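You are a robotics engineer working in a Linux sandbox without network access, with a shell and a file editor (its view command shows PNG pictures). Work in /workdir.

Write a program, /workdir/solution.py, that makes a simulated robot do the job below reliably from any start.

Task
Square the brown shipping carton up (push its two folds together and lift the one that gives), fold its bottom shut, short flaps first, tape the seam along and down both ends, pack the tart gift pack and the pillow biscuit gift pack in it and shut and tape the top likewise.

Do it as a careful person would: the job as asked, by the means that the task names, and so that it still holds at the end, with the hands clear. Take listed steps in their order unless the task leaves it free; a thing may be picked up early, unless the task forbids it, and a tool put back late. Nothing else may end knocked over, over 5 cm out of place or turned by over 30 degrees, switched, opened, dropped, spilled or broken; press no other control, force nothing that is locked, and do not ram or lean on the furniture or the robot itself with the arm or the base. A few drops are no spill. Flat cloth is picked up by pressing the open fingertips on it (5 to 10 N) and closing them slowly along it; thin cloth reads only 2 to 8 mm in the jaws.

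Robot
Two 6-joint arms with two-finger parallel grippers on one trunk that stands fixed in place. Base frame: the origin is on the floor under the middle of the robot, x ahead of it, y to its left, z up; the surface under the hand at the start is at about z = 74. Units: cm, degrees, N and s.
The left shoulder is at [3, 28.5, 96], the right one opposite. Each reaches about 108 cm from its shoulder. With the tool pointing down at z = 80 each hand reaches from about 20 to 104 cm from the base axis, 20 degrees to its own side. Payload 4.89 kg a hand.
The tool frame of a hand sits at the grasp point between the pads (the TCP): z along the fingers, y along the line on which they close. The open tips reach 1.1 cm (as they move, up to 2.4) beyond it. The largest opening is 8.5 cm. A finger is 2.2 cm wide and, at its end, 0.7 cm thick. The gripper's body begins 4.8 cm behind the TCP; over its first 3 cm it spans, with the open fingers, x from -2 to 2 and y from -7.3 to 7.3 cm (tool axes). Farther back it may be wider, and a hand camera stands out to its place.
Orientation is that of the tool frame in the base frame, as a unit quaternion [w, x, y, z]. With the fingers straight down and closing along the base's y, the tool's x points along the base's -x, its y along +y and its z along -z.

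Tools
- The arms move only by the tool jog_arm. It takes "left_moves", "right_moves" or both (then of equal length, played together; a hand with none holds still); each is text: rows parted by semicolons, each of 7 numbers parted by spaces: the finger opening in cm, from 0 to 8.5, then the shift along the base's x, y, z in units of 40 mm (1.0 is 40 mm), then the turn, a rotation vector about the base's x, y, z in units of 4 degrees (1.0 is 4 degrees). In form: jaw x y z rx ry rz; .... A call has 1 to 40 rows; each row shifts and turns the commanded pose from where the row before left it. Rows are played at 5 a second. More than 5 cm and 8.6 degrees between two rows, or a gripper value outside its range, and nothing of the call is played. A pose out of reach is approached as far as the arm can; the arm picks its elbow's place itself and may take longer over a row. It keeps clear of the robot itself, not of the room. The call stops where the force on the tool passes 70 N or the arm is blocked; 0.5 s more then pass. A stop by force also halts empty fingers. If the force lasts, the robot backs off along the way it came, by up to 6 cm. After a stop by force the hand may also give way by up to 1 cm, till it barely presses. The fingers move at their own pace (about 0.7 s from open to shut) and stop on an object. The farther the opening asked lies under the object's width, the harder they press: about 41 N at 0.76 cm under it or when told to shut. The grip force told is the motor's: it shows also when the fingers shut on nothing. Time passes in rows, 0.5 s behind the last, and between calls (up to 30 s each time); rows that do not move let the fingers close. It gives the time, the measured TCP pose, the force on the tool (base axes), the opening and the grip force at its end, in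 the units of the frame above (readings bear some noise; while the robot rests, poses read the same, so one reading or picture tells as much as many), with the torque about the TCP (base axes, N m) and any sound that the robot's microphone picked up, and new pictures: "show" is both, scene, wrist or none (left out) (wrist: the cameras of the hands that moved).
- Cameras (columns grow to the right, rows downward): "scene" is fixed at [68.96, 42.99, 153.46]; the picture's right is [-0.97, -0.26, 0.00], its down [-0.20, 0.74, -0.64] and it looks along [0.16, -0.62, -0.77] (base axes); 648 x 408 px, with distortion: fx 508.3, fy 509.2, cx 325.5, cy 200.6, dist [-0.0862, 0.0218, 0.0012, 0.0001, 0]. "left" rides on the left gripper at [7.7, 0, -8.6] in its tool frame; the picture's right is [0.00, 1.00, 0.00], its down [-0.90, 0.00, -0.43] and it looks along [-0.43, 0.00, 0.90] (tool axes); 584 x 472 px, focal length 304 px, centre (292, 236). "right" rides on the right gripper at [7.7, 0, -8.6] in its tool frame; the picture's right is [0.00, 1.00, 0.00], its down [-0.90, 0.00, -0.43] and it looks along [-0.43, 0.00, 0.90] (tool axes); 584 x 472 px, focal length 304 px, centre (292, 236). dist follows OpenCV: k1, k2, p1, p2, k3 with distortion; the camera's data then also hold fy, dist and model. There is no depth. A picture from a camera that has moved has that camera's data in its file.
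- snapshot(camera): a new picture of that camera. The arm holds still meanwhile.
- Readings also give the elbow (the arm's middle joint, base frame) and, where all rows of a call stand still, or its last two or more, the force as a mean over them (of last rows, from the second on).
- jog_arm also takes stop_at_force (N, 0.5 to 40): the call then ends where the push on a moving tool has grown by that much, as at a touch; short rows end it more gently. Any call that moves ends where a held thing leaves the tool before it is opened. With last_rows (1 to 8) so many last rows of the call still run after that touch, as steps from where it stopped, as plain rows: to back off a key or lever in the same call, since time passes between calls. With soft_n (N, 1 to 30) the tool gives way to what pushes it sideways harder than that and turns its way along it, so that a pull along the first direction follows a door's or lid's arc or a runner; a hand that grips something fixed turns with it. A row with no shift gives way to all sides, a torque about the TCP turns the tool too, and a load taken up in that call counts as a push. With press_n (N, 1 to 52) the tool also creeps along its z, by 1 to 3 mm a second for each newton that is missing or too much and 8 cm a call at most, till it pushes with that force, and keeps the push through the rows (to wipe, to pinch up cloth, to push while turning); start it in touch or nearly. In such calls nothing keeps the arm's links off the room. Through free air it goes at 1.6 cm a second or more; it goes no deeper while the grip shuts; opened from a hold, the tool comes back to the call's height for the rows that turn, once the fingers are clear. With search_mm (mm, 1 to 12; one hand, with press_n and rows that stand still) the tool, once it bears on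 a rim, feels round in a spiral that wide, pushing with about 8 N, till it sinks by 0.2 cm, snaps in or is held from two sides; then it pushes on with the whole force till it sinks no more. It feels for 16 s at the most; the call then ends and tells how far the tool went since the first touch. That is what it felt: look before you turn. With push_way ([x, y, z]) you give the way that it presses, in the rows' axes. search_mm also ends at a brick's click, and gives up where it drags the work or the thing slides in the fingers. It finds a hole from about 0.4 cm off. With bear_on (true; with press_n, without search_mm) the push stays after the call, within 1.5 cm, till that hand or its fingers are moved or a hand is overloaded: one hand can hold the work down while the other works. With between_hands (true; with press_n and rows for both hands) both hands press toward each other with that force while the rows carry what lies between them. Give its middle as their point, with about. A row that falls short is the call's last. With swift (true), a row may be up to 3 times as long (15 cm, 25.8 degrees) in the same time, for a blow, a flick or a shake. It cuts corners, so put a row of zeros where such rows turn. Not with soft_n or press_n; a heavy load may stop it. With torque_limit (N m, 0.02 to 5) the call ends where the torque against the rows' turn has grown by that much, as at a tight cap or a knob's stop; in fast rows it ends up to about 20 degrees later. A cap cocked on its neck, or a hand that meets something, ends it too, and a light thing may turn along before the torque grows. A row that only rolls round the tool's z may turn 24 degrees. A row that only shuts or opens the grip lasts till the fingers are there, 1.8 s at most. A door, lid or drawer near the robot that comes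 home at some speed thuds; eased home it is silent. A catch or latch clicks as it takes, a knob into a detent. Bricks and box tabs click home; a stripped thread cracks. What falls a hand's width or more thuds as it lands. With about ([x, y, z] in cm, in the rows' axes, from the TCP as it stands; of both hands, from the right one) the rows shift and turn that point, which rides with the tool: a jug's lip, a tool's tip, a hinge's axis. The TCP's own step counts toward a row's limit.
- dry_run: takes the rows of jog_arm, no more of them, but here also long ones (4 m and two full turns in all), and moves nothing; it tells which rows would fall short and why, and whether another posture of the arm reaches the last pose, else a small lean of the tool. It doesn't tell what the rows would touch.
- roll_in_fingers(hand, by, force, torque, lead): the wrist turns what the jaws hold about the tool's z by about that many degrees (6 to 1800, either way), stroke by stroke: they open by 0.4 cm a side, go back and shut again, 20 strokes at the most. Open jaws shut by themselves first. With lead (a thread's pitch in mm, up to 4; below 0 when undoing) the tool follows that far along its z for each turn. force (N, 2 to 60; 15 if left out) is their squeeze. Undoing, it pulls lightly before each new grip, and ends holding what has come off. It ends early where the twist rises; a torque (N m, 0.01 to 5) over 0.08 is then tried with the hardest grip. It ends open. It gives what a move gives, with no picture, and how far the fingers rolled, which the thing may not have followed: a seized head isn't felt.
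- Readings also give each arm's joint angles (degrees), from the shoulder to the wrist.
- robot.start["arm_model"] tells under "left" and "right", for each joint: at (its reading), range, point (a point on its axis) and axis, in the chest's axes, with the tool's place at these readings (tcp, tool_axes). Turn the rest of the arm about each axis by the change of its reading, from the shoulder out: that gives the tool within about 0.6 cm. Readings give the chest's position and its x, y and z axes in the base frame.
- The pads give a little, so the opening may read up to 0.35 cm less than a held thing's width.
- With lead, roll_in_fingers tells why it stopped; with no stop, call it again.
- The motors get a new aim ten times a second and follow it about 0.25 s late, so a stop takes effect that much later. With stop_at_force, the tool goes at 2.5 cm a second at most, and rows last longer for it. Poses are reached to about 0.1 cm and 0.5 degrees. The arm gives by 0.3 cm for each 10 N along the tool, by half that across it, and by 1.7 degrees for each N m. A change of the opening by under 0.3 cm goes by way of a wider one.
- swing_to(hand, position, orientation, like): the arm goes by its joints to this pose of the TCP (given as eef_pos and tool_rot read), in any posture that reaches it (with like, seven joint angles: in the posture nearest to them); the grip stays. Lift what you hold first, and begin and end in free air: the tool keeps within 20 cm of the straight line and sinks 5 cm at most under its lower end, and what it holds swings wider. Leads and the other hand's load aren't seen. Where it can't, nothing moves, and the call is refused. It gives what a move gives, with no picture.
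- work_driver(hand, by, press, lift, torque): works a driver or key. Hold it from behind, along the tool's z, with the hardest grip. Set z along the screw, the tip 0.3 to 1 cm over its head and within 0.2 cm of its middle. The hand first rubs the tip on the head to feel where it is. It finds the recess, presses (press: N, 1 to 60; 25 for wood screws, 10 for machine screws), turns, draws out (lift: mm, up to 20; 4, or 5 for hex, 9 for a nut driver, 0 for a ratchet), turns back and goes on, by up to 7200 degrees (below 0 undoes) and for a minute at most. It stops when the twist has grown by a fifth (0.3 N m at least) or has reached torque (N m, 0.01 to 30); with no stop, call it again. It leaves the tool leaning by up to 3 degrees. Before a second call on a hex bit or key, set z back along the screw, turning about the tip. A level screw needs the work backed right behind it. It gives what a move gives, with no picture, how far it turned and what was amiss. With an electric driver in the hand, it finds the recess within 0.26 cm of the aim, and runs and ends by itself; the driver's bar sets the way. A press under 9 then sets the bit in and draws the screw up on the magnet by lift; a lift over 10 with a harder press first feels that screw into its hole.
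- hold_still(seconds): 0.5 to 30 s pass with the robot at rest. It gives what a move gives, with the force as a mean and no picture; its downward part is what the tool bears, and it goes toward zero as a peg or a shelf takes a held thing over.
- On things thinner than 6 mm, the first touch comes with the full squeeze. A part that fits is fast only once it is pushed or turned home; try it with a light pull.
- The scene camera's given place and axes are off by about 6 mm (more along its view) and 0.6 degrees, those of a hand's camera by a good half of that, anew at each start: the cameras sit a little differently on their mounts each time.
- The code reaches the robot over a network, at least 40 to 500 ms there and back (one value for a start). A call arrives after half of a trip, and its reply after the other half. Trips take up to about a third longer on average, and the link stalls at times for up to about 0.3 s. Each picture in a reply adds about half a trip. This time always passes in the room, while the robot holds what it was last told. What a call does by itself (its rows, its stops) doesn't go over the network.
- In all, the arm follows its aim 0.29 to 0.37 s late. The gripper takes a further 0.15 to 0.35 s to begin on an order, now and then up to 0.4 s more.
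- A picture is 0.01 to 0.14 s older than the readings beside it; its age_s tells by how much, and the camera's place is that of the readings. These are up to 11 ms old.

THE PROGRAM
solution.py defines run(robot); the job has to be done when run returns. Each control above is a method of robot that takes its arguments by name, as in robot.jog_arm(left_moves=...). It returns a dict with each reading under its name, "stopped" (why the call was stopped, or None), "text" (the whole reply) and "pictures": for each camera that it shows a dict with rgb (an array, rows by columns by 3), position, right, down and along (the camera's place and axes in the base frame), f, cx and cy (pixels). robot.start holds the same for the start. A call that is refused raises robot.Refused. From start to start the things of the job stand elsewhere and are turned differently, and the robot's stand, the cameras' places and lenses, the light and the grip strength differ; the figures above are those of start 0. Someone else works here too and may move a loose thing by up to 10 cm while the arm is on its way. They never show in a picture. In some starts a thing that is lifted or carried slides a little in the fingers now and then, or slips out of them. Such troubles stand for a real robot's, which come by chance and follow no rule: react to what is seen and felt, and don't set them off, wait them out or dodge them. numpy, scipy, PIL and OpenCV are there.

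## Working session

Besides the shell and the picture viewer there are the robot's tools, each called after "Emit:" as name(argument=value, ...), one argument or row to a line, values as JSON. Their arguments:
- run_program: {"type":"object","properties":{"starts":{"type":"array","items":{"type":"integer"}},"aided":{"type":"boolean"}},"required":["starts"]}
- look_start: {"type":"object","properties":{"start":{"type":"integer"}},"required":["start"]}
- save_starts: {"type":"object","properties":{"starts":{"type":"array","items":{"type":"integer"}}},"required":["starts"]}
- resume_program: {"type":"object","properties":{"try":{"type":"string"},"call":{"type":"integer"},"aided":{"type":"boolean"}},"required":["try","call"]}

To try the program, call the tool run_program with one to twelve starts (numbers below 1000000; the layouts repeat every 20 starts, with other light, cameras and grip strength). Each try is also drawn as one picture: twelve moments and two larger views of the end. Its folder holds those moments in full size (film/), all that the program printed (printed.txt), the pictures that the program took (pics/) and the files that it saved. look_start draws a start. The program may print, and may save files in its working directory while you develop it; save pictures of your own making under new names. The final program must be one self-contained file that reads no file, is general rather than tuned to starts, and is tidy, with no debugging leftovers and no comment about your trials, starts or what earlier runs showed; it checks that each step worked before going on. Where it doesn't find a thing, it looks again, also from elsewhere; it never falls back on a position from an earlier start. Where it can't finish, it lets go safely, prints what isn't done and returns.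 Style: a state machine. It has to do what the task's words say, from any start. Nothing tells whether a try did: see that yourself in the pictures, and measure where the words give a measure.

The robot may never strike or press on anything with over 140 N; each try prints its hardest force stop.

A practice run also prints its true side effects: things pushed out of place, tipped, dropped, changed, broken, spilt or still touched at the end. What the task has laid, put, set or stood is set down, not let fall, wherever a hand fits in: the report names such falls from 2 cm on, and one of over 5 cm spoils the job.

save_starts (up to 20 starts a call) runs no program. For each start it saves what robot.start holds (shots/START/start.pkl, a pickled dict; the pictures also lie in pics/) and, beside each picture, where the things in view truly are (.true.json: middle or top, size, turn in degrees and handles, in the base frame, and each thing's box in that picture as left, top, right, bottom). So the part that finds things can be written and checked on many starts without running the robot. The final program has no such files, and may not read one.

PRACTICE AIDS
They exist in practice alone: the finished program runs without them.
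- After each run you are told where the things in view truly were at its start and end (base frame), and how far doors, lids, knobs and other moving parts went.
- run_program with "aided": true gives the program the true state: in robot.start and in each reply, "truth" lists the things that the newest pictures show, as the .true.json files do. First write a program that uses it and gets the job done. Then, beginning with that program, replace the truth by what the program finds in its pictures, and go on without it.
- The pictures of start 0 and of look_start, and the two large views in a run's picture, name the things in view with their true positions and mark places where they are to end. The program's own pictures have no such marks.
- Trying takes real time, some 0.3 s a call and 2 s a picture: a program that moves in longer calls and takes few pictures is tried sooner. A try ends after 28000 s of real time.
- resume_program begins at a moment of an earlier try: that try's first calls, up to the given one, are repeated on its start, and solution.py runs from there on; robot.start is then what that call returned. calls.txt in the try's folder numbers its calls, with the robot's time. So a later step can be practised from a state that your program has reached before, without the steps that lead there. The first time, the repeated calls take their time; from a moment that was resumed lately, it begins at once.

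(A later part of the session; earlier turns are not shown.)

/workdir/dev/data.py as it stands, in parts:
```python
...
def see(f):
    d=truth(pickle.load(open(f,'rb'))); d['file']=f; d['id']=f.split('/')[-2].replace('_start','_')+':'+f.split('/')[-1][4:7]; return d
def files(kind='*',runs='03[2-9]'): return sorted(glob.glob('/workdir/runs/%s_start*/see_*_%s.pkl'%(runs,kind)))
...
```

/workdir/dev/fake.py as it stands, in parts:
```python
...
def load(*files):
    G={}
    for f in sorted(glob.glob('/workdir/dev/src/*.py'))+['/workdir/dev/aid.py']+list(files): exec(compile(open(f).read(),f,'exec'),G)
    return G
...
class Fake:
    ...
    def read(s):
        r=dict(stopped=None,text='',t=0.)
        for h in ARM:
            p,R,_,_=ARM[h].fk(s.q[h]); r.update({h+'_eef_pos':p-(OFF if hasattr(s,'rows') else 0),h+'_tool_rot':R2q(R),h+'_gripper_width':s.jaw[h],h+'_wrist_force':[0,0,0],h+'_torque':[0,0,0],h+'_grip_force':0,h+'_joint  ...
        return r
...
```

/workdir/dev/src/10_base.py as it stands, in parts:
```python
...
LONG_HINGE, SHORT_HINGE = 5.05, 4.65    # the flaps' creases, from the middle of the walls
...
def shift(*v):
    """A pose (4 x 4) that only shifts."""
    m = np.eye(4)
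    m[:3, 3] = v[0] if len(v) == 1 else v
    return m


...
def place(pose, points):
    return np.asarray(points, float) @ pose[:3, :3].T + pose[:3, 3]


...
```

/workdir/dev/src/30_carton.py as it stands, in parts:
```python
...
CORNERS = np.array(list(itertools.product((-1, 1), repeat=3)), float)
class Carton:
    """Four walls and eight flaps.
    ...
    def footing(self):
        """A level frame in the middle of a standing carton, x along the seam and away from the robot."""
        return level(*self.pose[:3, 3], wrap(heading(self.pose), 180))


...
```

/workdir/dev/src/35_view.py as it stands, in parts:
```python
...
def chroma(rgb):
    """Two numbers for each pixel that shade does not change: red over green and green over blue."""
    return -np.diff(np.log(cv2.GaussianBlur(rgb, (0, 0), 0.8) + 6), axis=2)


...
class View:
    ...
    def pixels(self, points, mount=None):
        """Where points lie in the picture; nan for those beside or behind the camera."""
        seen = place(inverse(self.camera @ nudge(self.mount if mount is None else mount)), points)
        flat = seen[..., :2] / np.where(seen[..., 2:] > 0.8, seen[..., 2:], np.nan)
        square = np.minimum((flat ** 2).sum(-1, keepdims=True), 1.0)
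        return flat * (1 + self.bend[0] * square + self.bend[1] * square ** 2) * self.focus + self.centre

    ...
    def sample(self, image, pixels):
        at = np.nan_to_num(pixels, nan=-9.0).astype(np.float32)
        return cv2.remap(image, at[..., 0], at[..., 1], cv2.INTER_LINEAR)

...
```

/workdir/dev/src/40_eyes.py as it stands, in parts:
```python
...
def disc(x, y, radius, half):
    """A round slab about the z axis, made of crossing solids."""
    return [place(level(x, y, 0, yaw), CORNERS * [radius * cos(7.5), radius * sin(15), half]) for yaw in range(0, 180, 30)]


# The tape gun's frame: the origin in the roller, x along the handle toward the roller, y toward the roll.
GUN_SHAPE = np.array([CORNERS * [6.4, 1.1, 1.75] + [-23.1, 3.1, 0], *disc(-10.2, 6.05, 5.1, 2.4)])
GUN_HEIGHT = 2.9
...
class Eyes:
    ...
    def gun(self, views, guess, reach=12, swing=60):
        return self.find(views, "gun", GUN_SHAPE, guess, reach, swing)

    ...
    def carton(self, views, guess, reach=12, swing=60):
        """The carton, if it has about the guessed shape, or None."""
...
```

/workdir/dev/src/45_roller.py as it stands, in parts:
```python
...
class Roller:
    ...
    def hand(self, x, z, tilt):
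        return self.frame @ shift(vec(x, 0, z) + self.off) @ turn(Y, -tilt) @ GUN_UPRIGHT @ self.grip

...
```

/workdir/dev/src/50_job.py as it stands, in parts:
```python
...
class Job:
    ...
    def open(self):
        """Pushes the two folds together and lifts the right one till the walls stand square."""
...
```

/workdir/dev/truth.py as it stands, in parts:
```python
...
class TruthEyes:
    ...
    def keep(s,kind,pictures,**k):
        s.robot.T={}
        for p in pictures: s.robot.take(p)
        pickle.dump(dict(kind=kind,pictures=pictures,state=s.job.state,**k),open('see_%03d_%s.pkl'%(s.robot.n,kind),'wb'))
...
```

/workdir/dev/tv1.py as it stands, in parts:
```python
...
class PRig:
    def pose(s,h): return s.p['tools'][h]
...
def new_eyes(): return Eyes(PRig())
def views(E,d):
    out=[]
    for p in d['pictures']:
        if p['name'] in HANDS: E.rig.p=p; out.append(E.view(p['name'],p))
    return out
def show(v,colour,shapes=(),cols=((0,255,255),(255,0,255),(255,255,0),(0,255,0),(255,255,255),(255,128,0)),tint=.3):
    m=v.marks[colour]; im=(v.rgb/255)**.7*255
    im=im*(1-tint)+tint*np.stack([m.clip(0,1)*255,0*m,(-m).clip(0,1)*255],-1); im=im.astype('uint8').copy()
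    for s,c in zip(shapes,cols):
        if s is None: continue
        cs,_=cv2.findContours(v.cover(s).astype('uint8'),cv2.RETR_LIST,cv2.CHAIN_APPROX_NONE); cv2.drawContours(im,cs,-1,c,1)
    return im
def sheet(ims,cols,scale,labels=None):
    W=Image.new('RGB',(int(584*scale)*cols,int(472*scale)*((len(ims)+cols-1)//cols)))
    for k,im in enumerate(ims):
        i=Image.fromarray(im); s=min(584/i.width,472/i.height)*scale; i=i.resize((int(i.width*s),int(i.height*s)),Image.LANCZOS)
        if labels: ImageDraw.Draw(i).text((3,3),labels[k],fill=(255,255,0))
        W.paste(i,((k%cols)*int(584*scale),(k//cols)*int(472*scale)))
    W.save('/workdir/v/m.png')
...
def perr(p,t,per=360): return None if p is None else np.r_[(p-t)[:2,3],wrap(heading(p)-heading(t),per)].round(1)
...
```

```bash
cd /workdir/dev; export OMP_NUM_THREADS=1; ls /tmp/keep.pkl; cat > tv6.py <<'E'
from tv1 import *
K=pickle.load(open('/tmp/keep.pkl','rb'))
ims=[];L=[]
for f,m,c in K:
    d=see(f)
    if d['kind']!='gun': continue
    E=new_eyes(); E.mounts=m; E.casts=c; V=views(E,d)
    if len(ims)<4 or (len(ims)<6 and '47' in d['id']): ims.append(show(V[0],'gun',[place(d['truegun'],GUN_SHAPE)],tint=.0)); L.append(d['id'])
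sheet(ims,3,1.1,L)
E
python3 tv6.py; python3 -c "
import pickle
K=pickle.load(open('/tmp/keep.pkl','rb')); print(len(K)); print([k[0][14:] for k in K][:20])"
```

```text
/tmp/keep.pkl
48
['032_start12/see_098_gun.pkl', '032_start12/see_100_gun.pkl', '032_start12/see_106_held.pkl', '032_start12/see_192_pack.pkl', '032_start12/see_209_pack.pkl', '032_start12/see_244_gun.pkl', '032_start12/see_246_gun.pkl', '032_start12/see_252_held.pkl', '032_start22/see_085_gun.pkl', '032_start22/see_087_gun.pkl', '032_start22/see_093_held.pkl', '032_start22/see_177_pack.pkl', '032_start22/see_203_pack.pkl', '032_start22/see_238_gun.pkl', '032_start22/see_240_gun.pkl', '032_start22/see_246_held.pkl', '032_start25/see_108_gun.pkl', '032_start25/see_110_gun.pkl', '032_start25/see_116_held.pkl', '032_start25/see_202_pack.pkl']
```

View /workdir/v/m.png

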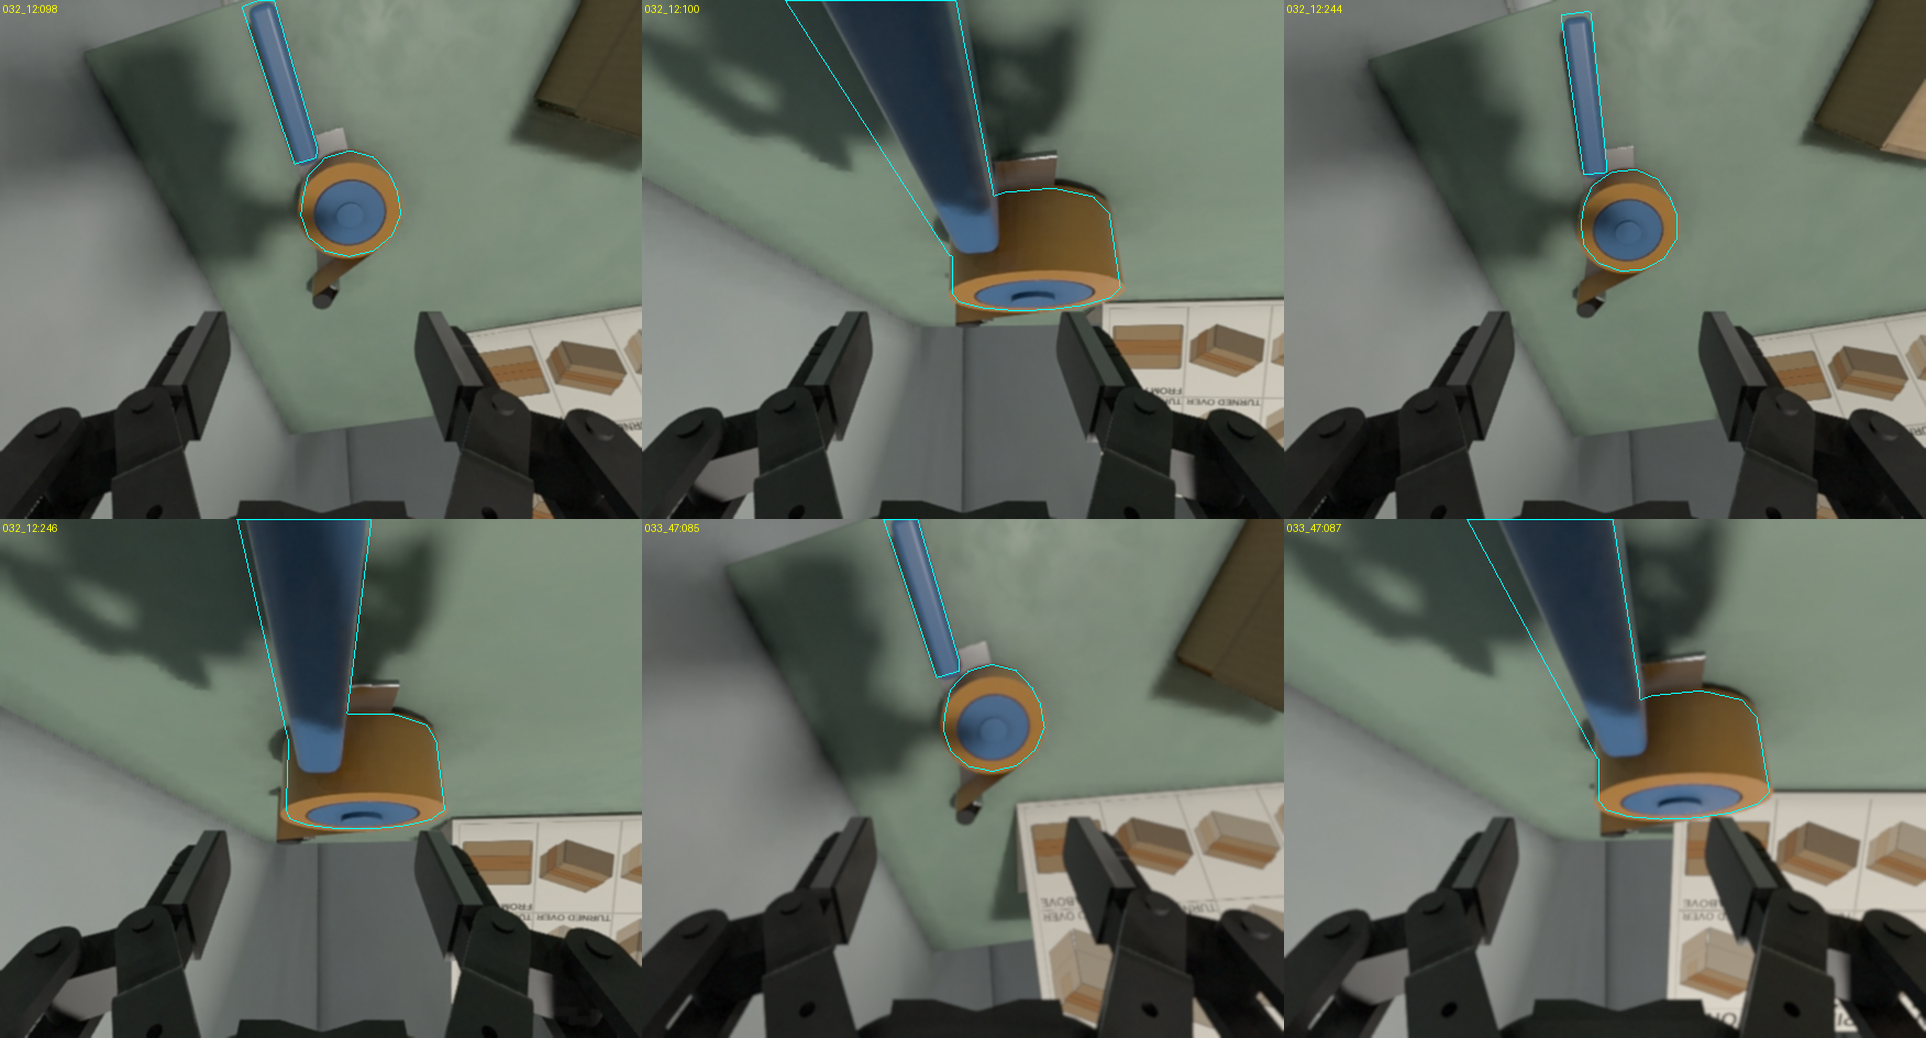

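```bash
cd /workdir/dev; export OMP_NUM_THREADS=1; cat > tv6.py <<'E'
from tv1 import *
K=pickle.load(open('/tmp/keep.pkl','rb'))
def shape(v):
    # handle: half len, half width, half height, x, y, z, chamfer ; roll: x,y,r,half,z
    hl,hw,hh,x,y,z,ch,rx,ry,r,half,rz=v+[6.4,1.1,1.6,-23.1,3.1,0,.45,-10.2,6.05,5.2,2.4,0]
    return np.array([CORNERS*[hl,hw,hh-ch]+[x,y,z],CORNERS*[hl,hw-ch,hh]+[x,y,z],*(np.array(disc(rx,ry,r,half))+[0,0,rz])])
G=[(f,m,c) for f,m,c in K if 'gun' in f]
R=[];ims=[]
for a,b in zip(G[::2],G[1::2]):
    V=[]
    for f,m,c in (a,b):
        d=see(f); E=new_eyes(); E.mounts=m; E.casts=c; V+=views(E,d)
    g=d['truegun']
    F=Fit(V,'gun',lambda v:place(g,shape(v)),np.array([.3,.3,.5,.3,.2,.3,.2,.2,.2,.2,.2,.2]),np.eye(12)*8,reaches=(16,12,9,7,5,4,4,4))
    print(d['id'],(F.values+[6.4,1.1,1.6,-23.1,3.1,0,.45,-10.2,6.05,5.2,2.4,0]).round(2),'%.2f'%F.support,F.mounts[6:].round(1), g[2,3]); R.append(F.values)
    if len(ims)<4:
        for v in V: v.mount=v.mount+F.mounts[6:]; ims.append(show(v,'gun',[place(g,shape(F.values))],tint=.3))
print(np.median(R,0)+[6.4,1.1,1.6,-23.1,3.1,0,.45,-10.2,6.05,5.2,2.4,0]); sheet(ims,4,.85)
E
python3 tv6.py
```

```text
032_12:100 [  6.59   1.2    0.62 -22.78   3.15   0.46   0.61  -9.96   5.91   5.37   2.35  -0.34] 0.74 [-0.  -0.  -0.   0.  -0.  -0.1] 76.9
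032_12:246 [  6.5    1.08   1.38 -22.82   3.12   0.03   0.4   -9.92   6.05   5.26   2.36  -0.31] 0.71 [-0.  -0.  -0.   0.   0.1  0.1] 76.9
032_22:087 [  6.63   1.05   1.43 -22.87   3.22  -0.11   0.45 -10.15   5.97   5.23   2.66   0.01] 0.66 [-0.  -0.   0.   0.1  0.1  0. ] 76.9
032_22:240 [  6.56   1.09   1.4  -22.94   3.27   0.05   0.44 -10.26   5.93   5.22   2.66   0.1 ] 0.71 [-0.  -0.  -0.   0.   0.1  0. ] 76.9
032_25:110 [  6.62   1.05   1.59 -22.88   3.2   -0.08   0.45  -9.89   5.88   5.35   2.34  -0.35] 0.71 [-0.  0. -0.  0.  0.  0.] 76.9
032_25:255 [  6.56   1.05   1.62 -22.94   3.19   0.03   0.39  -9.89   6.01   5.29   2.38  -0.32] 0.73 [-0.  0. -0.  0.  0.  0.] 76.9
033_43:089 [  6.55   1.12   1.23 -22.82   3.14  -0.12   0.45  -9.94   5.9    5.32   2.36  -0.3 ] 0.67 [-0.  0. -0.  0.  0. -0.] 76.9
033_43:234 [  6.57   1.08   1.44 -22.93   3.13   0.01   0.43  -9.85   5.87   5.3    2.33  -0.35] 0.75 [ 0.  0. -0.  0.  0.  0.] 76.9
033_47:087 [  6.68   1.11   1.09 -22.82   3.15  -0.15   0.43  -9.82   5.93   5.35   2.36  -0.4 ] 0.70 [-0.  0. -0.  0.  0. -0.] 76.9
033_47:229 [  6.56   1.07   1.62 -22.94   3.27   0.05   0.45  -9.84   5.92   5.33   2.33  -0.37] 0.75 [-0.   0.  -0.   0.   0.1  0. ] 76.9
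033_50:088 [  6.53   1.08   1.09 -22.89   3.25   0.2    0.52 -10.     5.95   5.36   2.34  -0.35] 0.72 [-0.  0. -0.  0. -0. -0.] 76.9
033_50:232 [  6.54   1.1    1.45 -22.96   3.2    0.05   0.48  -9.9    6.03   5.24   2.39  -0.35] 0.73 [-0.   0.  -0.   0.   0.1  0. ] 76.9
[  6.56   1.08   1.41 -22.89   3.19   0.03   0.45  -9.91   5.93   5.31   2.36  -0.34]
```

View /workdir/v/m.png

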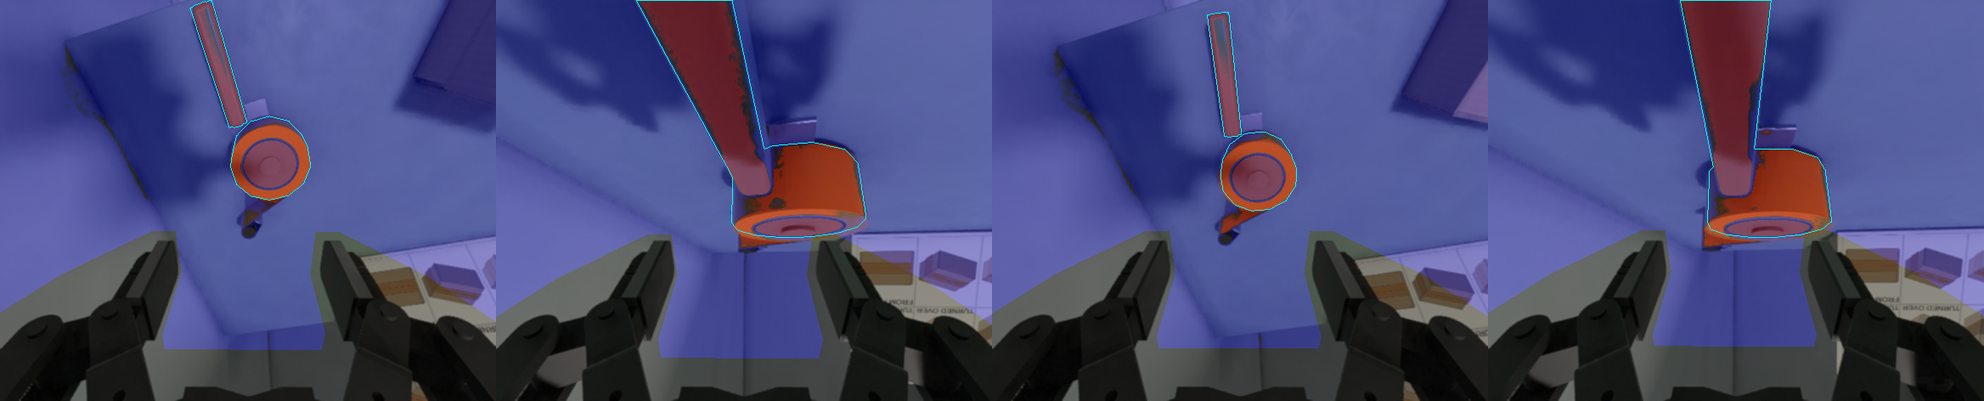

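```bash
cd /workdir/dev; export OMP_NUM_THREADS=1; python3 - <<'E'
import re
s=open('src/40_eyes.py').read()
s=s.replace("GUN_SHAPE = np.array([CORNERS * [6.4, 1.1, 1.75] + [-23.1, 3.1, 0], *disc(-10.2, 6.05, 5.1, 2.4)])",
"GUN_SHAPE = np.array([CORNERS * [6.55, 1.08, 1.0] + [-22.9, 3.18, 0], CORNERS * [6.55, 0.65, 1.45] + [-22.9, 3.18, 0],\n                      *disc(-10.05, 5.95, 5.27, 2.4)])")
open('src/40_eyes.py','w').write(s)
E
cat > tv6.py <<'E'
from tv1 import *
K=pickle.load(open('/tmp/keep.pkl','rb'))
ims=[];L=[]
for f,m,c in K:
    d=see(f); E=new_eyes(); E.mounts=m; E.casts=c; V=views(E,d)
    if d['kind']=='gun':
        g=E.gun(V,d['guess']); print(d['id'],perr(g if g is None else g@shift(-20,3,0),d['truegun']@shift(-20,3,0)),'%.2f %.0f'%(E.last.support,E.last.length))
    if d['kind']=='held' and len(ims)<4: ims.append(show(V[0],'gun',[place(d['guess'],np.array(disc(0,0,1.35,2.5))),place(d['guess'],GUN_SHAPE)],tint=.0)); L.append(d['id'])
for f,m,c in K:
    d=see(f); E=new_eyes(); E.mounts=m; E.casts=c; V=views(E,d)
    if d['kind']=='pack' and len(ims)<6: ims.append(show(V[0],'gun',[],tint=.0)); L.append(d['id'])
sheet(ims,3,1.1,L)
E
python3 tv6.py
```

```text
032_12:098 [ 0.1 -0.  -0.2] 0.79 780
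032_12:100 [0.1 0.  0.2] 0.59 995
032_12:244 [ 0.2 -0.1  0.2] 0.81 798
032_12:246 [ 0.2 -0.   0.4] 0.67 936
032_22:085 [ 0.2  0.  -0.6] 0.80 757
032_22:087 [0.2 0.  0.1] 0.52 952
032_22:238 [ 0.   0.  -0.3] 0.83 794
032_22:240 [ 0.1  0.  -0.3] 0.67 906
032_25:108 [ 0.1  0.  -0.5] 0.82 767
032_25:110 [ 0.2 -0.1  0.5] 0.63 1048
032_25:253 [ 0. -0. -0.] 0.81 724
032_25:255 [ 0.  0. -0.] 0.65 978
033_43:087 [ 0.1 -0.1 -0.4] 0.79 769
033_43:089 [ 0.2 -0.   0.2] 0.59 983
033_43:232 [ 0.  -0.1 -0.2] 0.83 804
033_43:234 [ 0.2 -0.1 -0.1] 0.68 922
033_47:085 [ 0.1  0.  -0.4] 0.82 731
033_47:087 [0.3 0.  0.3] 0.64 992
033_47:227 [ 0.1 -0.  -0.5] 0.83 832
033_47:229 [ 0.2  0.1 -0.6] 0.67 938
033_50:086 [ 0.   0.1 -0.5] 0.81 765
033_50:088 [-0.   0.1  0.1] 0.58 1029
033_50:230 [-0.1  0.  -0.2] 0.82 765
033_50:232 [-0.   0.  -0.2] 0.69 985
```

View /workdir/v/m.png

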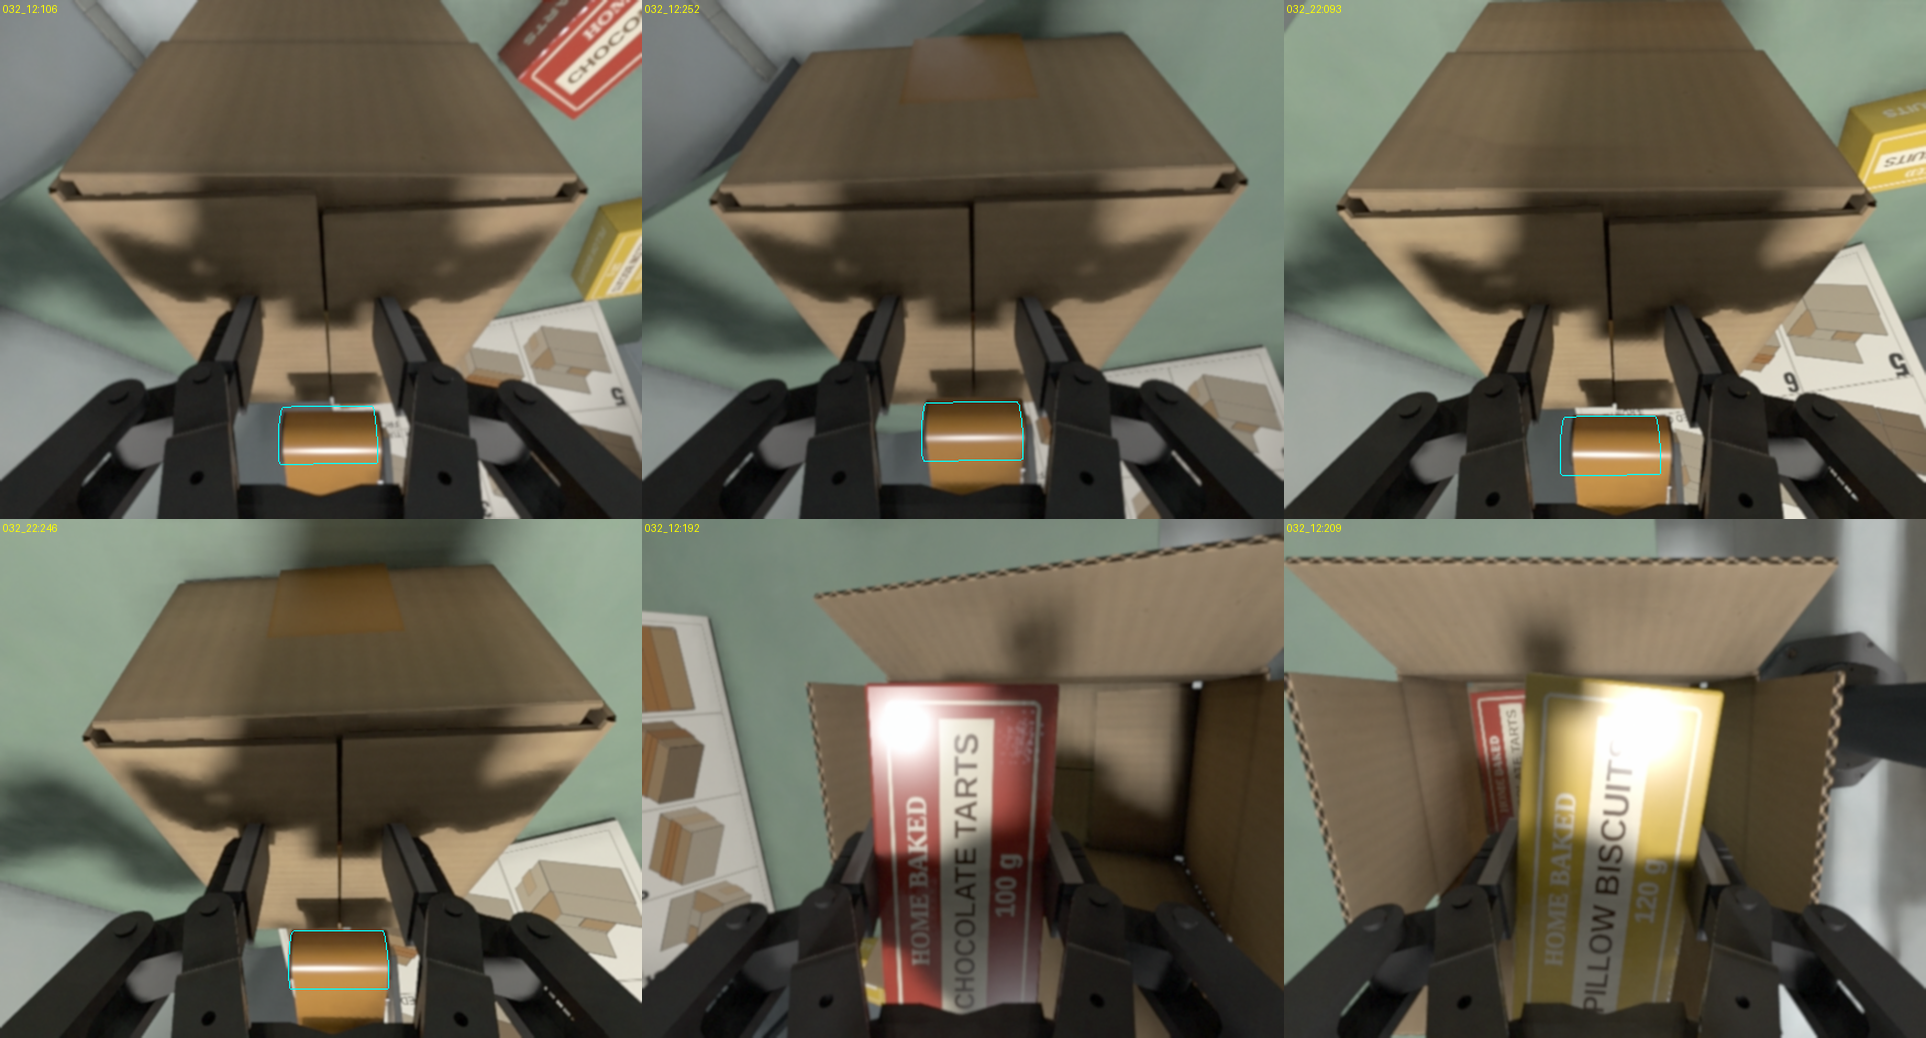

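```bash
cd /workdir/dev; export OMP_NUM_THREADS=1; cat > tv7.py <<'E'
from tv1 import *
ims=[];L=[]
for f in files('carton'):
    d=see(f)
    if d['state']=='check seam' and len(ims)<12 and d['id'][:6] in('032_12','032_22','033_47','033_50'):
        E=new_eyes(); V=views(E,d)
        for v in V:
            c=v.pixels(d['true'].pose[:3,3][None])[0].astype(int); im=show(v,'tape',[],tint=0)[max(0,c[1]-118):c[1]+118,c[0]-146:c[0]+146]
            ims.append(im); L.append(d['id'])
sheet(ims,4,.8,L)
E
python3 tv7.py
```

```text
(no output)
```

View /workdir/v/m.png

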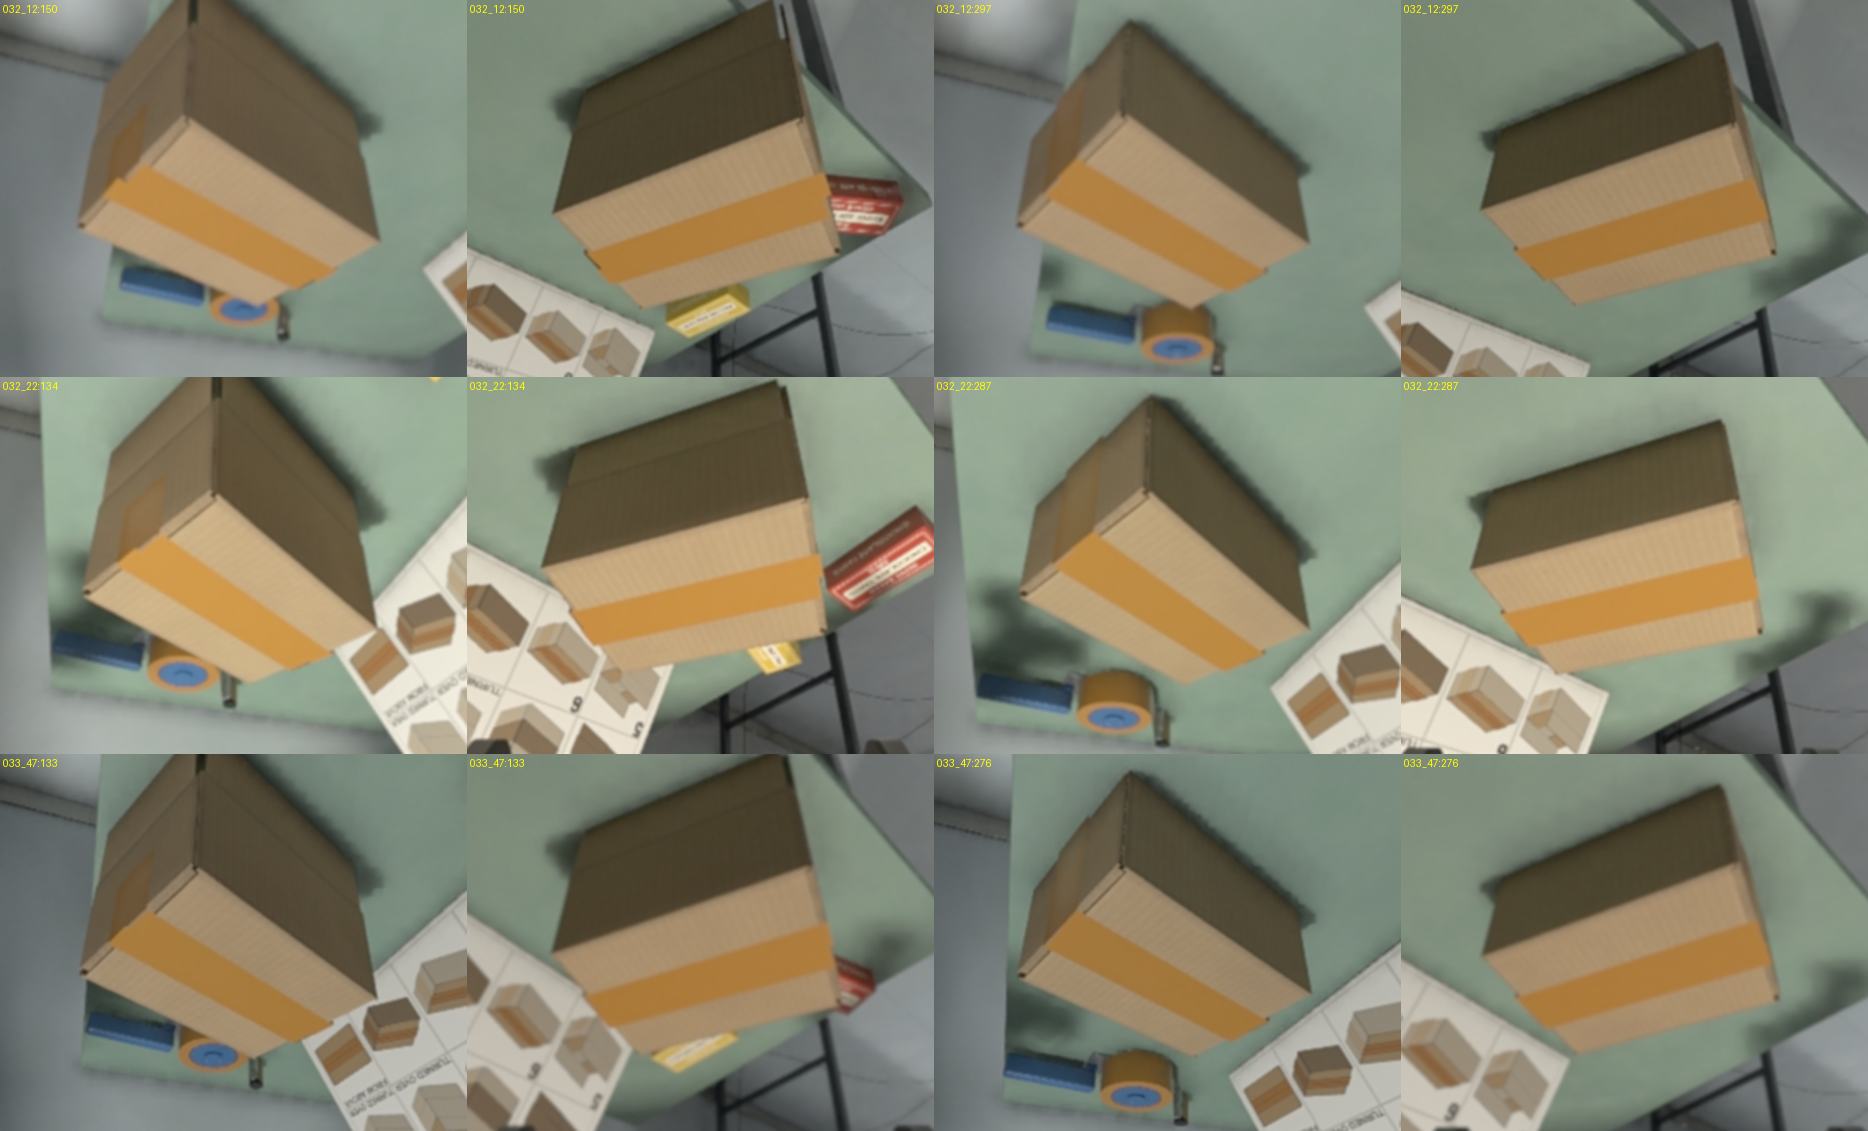

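```bash
cd /workdir/dev; export OMP_NUM_THREADS=1; cat > tv7.py <<'E'
from tv1 import *
for f in files('carton'):
    d=see(f)
    if d['state']=='check seam':
        E=new_eyes(); V=views(E,d); c=E.carton(V,Carton(*d['guess'])); fr=c.footing()@shift(0,0,LONG_HINGE+.2)
        for v in V:
            o=d['id']+v.hand[0]
            for nm,sp in(('near',[(-10.35,-z) for z in (1.5,2.5,3.5,4.5,5.5,6.5,7.5)]),('seam',[(x,0) for x in range(-9,10,3)])):
                pts=place(fr,np.array([[(x,y,z) for y in(-5,-4,-.7,.7,4,5)] for x,z in sp])); s=chroma(v.sample(v.rgb,v.pixels(pts))).sum(2) if 0 else (lambda r:np.log((r[...,0]+6)/(r[...,2]+6)))(v.sample(v.rgb,v.pixels(pts)))
                o+=' %s %s'%(nm,(100*(s[:,2:4].min(1)-np.median(s[:,[0,1,4,5]],axis=1))).astype(int))
            print(o)
for f in files('*'):
    d=see(f)
    if d['state'] in('lay out','survey') and d['kind']!='glance' and d['true']:
        E=new_eyes(); V=views(E,d); c=E.carton(V,d['true']); o=d['id']
        for v in V:
          for sx in(-3,3):
            pts=place(c.pose,np.array([[(sx+x,.5,z) for x in np.arange(-1.5,1.6,.15)] for z in(-11,-9.5,-8,-6.5,6.5,8,9.5,11)])); s=np.log(v.sample(v.rgb,v.pixels(pts)).sum(2)+6).mean(0)
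            o+=' %s%d %.2f@%d'%(v.hand[0],sx,np.median(s)-s.min(),s.argmin())
        print(o)
E
python3 tv7.py
```

```text
032_12:150l near [36 35 34 37 39  6 -1] seam [75 78 75 76 77 75 79]
032_12:150r near [ 67  -2  -4 -20 -24 -20  -5] seam [75 73 75 76 80 81 80]
032_12:297l near [34 31 27 25 24 22 18] seam [75 75 75 74 75 75 78]
032_12:297r near [  3 -22 -28  -9  -1   4   4] seam [73 75 75 77 80 79 80]
032_22:134l near [31 26 21 20 27 12 -1] seam [79 78 79 79 81 81 86]
032_22:134r near [ 75   0  -3  -9 -43 -37   0] seam [80 78 81 80 82 82 82]
032_22:287l near [27 27 24 22 18 17 14] seam [78 78 77 80 79 80 82]
032_22:287r near [ 35 -14 -27 -14 -13 -14   6] seam [79 80 78 82 81 81 79]
032_25:160l near [61 61 57 56 59  4  0] seam [79 78 77 77 79 79 79]
032_25:160r near [ 65  -5  -8 -10 -37 -30   0] seam [78 77 77 79 80 80 80]
032_25:310l near [50 42 41 40 39 40 38] seam [78 76 75 74 77 77 77]
032_25:310r near [ 46 -34 -41 -38 -35 -24   4] seam [78 75 77 78 79 78 79]
033_43:139l near [47 47 44 42 46 11 -1] seam [79 79 76 79 80 81 82]
033_43:139r near [ 78   2 -18 -15 -55 -54 -33] seam [75 73 75 79 78 79 82]
033_43:282l near [44 41 39 38 38 39 34] seam [79 77 76 75 77 76 77]
033_43:282r near [ 47 -15 -30 -29 -25 -19   8] seam [75 74 75 77 77 79 79]
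033_47:133l near [31 33 29 27 34  2  0] seam [79 80 75 78 79 81 83]
033_47:133r near [ 22 -25  -9  -9 -14 -17  -1] seam [75 76 77 80 80 81 81]
033_47:276l near [21 13  9 11  9 10  6] seam [77 77 74 77 77 77 80]
033_47:276r near [ 28 -13 -20 -12  -6   1  12] seam [76 77 76 80 81 81 81]
033_50:136l near [69 63 59 53 63  7  0] seam [77 76 76 76 78 78 78]
033_50:136r near [ 65  -1  -5 -10 -42 -28  -2] seam [78 78 77 80 80 80 83]
033_50:284l near [59 54 51 48 45 39 30] seam [75 76 74 73 74 73 72]
033_50:284r near [ 42 -34 -41 -40 -37 -14   1] seam [78 77 77 78 80 80 78]
032_12:008 l-3 0.77@10 l3 0.02@20 r-3 0.80@9 r3 0.03@20
032_12:020 l-3 0.83@10 l3 0.00@8 r-3 0.98@9 r3 0.00@5
032_12:031 l-3 0.85@10 l3 0.00@6 r-3 1.05@9 r3 0.00@5
032_22:004 l-3 0.70@9 l3 0.00@4 r-3 0.55@9 r3 0.00@8
032_22:007 l-3 1.05@10 l3 0.00@5 r-3 0.93@9 r3 0.00@7
032_22:018 l-3 0.97@10 l3 0.00@6 r-3 0.91@9 r3 0.00@8
032_25:004 l-3 0.57@9 l3 0.00@5 r-3 0.75@10 r3 0.00@6
032_25:008 l-3 0.35@11 l3 0.01@6 r-3 0.59@12 r3 0.01@6
032_25:019 l-3 0.84@11 l3 0.00@7 r-3 0.43@9 r3 0.01@8
032_25:030 l-3 1.27@10 l3 0.00@7 r-3 1.02@9 r3 0.00@4
032_25:041 l-3 1.25@10 l3 0.00@7 r-3 1.08@9 r3 0.00@7
033_43:009 l-3 0.83@10 l3 0.00@20 r-3 0.75@9 r3 0.00@8
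033_43:020 l-3 0.84@10 l3 0.00@10 r-3 0.91@9 r3 0.01@5
033_47:004 l-3 1.10@10 l3 0.00@5 r-3 0.65@10 r3 0.00@8
033_47:007 l-3 1.28@10 l3 0.00@8 r-3 0.71@9 r3 0.00@7
033_47:018 l-3 1.26@11 l3 0.00@8 r-3 0.70@9 r3 0.00@9
033_50:004 l-3 1.05@9 l3 0.02@20 r-3 0.39@10 r3 0.03@20
033_50:008 l-3 1.42@10 l3 0.00@6 r-3 0.85@9 r3 0.00@20
033_50:019 l-3 1.32@11 l3 0.01@6 r-3 0.97@9 r3 0.00@19
```

```bash
cd /workdir/dev; cp -r src src_aided; grep -h "see" /workdir/runs/03[23]_*/log.txt | awk '{print $NF, $(NF-1),$(NF-2),$(NF-3)}' | grep -- '-[1-9]' | head -30; grep -h -E "^(held|pack|put|clamp|grip)" /workdir/runs/033_start47/log.txt | cut -c1-150; grep -h roll /workdir/runs/033_start47/log.txt | head -44 | cut -c1-110
```

```text
-27]] -27, 1, [0,
-27]] -27, 1, [0,
-27]] -27, 1, [0,
-27]] -27, 80, [83,
0]] -27, 80, [83,
-26]] -28, 0, [0,
-26]] -28, 0, [0,
-26]] -28, 0, [0,
-26]] -28, 0, [0,
-26]] -28, 81, [82,
0]] -28, 81, [82,
-28]] -28, 0, [0,
-28]] -28, 0, [0,
-28]] -28, 0, [0,
-27]] -28, 81, [82,
-1]] -28, 81, [82,
-27]] -28, 0, [0,
-27]] -28, 0, [0,
-27]] -28, 0, [0,
-27]] -27, 82, [82,
0]] -27, 82, [82,
-27]] -27, 0, [0,
-27]] -27, 0, [0,
-27]] -27, 0, [0,
-27]] -27, 81, [82,
-1]] -27, 81, [82,
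-26]] -27, 0, [0,
-26]] -27, 0, [0,
-26]] -27, 0, [0,
-26]] -27, 81, [83,
held [ 1.84 -0.78  5.63] [-0.07 -0.9  13.62]
grip 24.7 (array([-0.36,  0.  ,  0.33]), array([ 0.  , -4.58, -0.  ]))
clamp 7.3317125083887635 [ 4.72  9.57 -0.58] [-4.83 -9.63  1.2 ]
clamp 7.3317125083887635 [ 0.92 11.47 -0.62] [ -1.09 -11.59  -0.18]
clamp 7.363967314737236 [ 0.94 10.67 -0.07] [ -0.58 -10.52   0.2 ]
clamp 7.363967314737236 [ 1.52 10.59 -0.59] [ -1.59 -10.49  -0.13]
pack 5.53 [ 0.09  0.03 -0.79] 24.9
put 0.8892964742517933 [-0.4 -0.8  0.1]
pack 5.74 [ 0.32  0.   -1.38] 25.2
put -0.060000000000016485 [ 0.3 -0.5  0.2]
held [-0.58  0.66  6.65] [-0.12 -0.98 17.64]
grip 24.9 (array([-0.12,  0.  ,  0.53]), array([-0.  , -7.51,  0.  ]))
roll [ 11.7  -4.8 -30. ] [-0.6 -0.2  0.2] [0.8 0.  0. ]  2.21 T0.20
roll [ 11.7  -4.8 -30. ] [-3.4 -0.4  0.5] [0.28 0.   0.  ]  2.21 T0.71
roll [ 11.7  -4.8 -30. ] [-5.1 -0.6  0.1] [0.05 0.   0.  ] rip 2.21 T0.97
roll [ 11.7  -3.  -30. ] [-5.   0.1  0.2] [0. 0. 0.] rip 2.21 T1.02
roll [ 11.7  -1.1 -30. ] [-5.2 -0.2  0.4] [-0.06  0.    0.  ] rip 2.21 T1.08
roll [ 11.7  -0.3 -30. ] [-5.8 -0.2 -2.3] [-0.1  0.   0. ] rip 2.21 T0.77
roll [ 11.7   0.2 -30. ] [-1.   0.1 -0.5] [-0.1  0.   0. ]  2.21 T0.29
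roll [  9.9   1.4 -10. ] [ -1.6   0.1 -12.3] [-0.1   0.   -0.65]  2.21 T0.56
roll [ 7.5  1.4 -8.5] [-0.9 -0.5 -9.2] [-0.1   0.   -0.43] rip 2.21 T0.43
roll [ 5.   1.4 -6. ] [-0.8 -0.1 -7.2] [-0.1   0.   -0.35] rip, rip 2.21 T0.30
roll [ 2.5  1.4 -3.5] [-1.   0.  -8.5] [-0.1   0.   -0.37] rip 2.21 T0.25
roll [-1.   1.4  0. ] [-0.7 -0.3 -8.4] [-0.1   0.   -0.33] rip, rip 2.21 T0.27
roll [-4.   1.4 24.8] [-0.   0.3 -9.8] [-0.1  0.  -0.3] rip, rip 2.21 T0.46
roll [-6.5  1.4 45.4] [-1.1 -0.6 -8.4] [-0.1   0.   -0.21] rip 2.21 T0.96
roll [-9.   1.4 66. ] [-0.7 -0.1 -8. ] [-0.1   0.   -0.13] rip, rip 2.21 T1.19
roll [-10.    1.4  66. ] [ 1.6 -0.4 -8.1] [-0.1   0.   -0.08]  2.21 T0.97
roll [-10.5   1.4  66. ] [ 2.8  0.1 -5.2] [-0.1   0.   -0.08]  2.21 T0.32
roll [-11.    1.4  66. ] [ 0.3 -0.2  0.3] [-0.1   0.   -0.08]  2.21 T0.39
roll [-11.7  -1.6  66. ] [ 6.5  0.2 -1.6] [ 0.35  0.   -0.08] rip 2.21 T0.83
roll [-11.7  -3.2  66. ] [ 5.3 -0.3 -1.8] [ 0.29  0.   -0.08] rip 2.21 T0.65
roll [-11.7  -4.8  66. ] [ 5.1 -0.4 -1.3] [ 0.31  0.   -0.08] rip 2.21 T0.64
roll [ 11.7  -4.8 -30. ] [-1.1 -0.2  0.4] [0.8 0.  0. ]  2.24 T0.30
roll [ 11.7  -4.8 -30. ] [-4.7 -0.3 -0.2] [0.34 0.   0.  ] rip 2.24 T0.82
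roll [ 11.7  -3.  -30. ] [-4.1  0.1  0.4] [0.25 0.   0.  ] rip 2.24 T0.94
roll [ 11.7  -3.  -30. ] [-5.9 -0.  -0.5] [0.1 0.  0. ]  2.24 T1.04
roll [ 11.7  -1.1 -30. ] [-4.6 -0.4  0.6] [0.13 0.   0.  ] rip 2.24 T0.93
roll [ 11.7  -0.3 -30. ] [-5.4 -0.6  0. ] [0.03 0.   0.  ]  2.24 T1.06
roll [ 11.7   0.2 -30. ] [-3.  -0.3 -3.7] [0.03 0.   0.  ] rip 2.24 T0.12
roll [ 11.7   0.6 -30. ] [-0.5 -0.1 -0. ] [0.03 0.   0.  ]  2.24 T0.14
roll [  9.9   1.4 -10. ] [ -1.3   0.1 -11.2] [ 0.03  0.   -0.2 ]  2.24 T0.52
roll [ 7.5  1.4 -8.5] [-0.5  0.  -9. ] [ 0.03  0.   -0.03] rip 2.24 T0.48
roll [ 5.   1.4 -6. ] [-1.2 -0.  -7.3] [0.03 0.   0.03] rip, rip 2.24 T0.30
roll [ 2.5  1.4 -3.5] [-0.9 -0.  -8.7] [0.03 0.   0.02] rip 2.24 T0.27
roll [-1.   1.4  0. ] [-0.2 -0.5 -7.2] [0.03 0.   0.06] rip, rip 2.24 T0.15
roll [-4.   1.4 24.8] [-0.5 -0.5 -7.1] [0.03 0.   0.06] rip, rip 2.24 T0.33
roll [-6.5  1.4 45.4] [ 0.2 -0.5 -8.4] [0.03 0.   0.04] rip 2.24 T0.80
roll [-9.   1.4 66. ] [-0.5  0.  -7.9] [0.03 0.   0.11] rip, rip 2.24 T1.24
roll [-10.    1.4  66. ] [ 0.  -0.1 -8.4] [0.03 0.   0.16]  2.24 T1.23
roll [-10.5   1.4  66. ] [ 3.7 -0.2 -5.8] [0.03 0.   0.16]  2.24 T0.30
roll [-11.    1.4  66. ] [ 0.6 -0.2 -0.2] [0.03 0.   0.16]  2.24 T0.37
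roll [-11.7  -1.6  66. ] [ 8.   0.1 -0.9] [0.48 0.   0.16] rip 2.24 T1.10
roll [-11.7  -3.2  66. ] [ 6.2 -0.2 -1.8] [0.31 0.   0.16] rip 2.24 T0.67
roll [-11.7  -4.8  66. ] [ 6.2  0.2 -2.1] [0.27 0.   0.16] rip 2.24 T0.62
```

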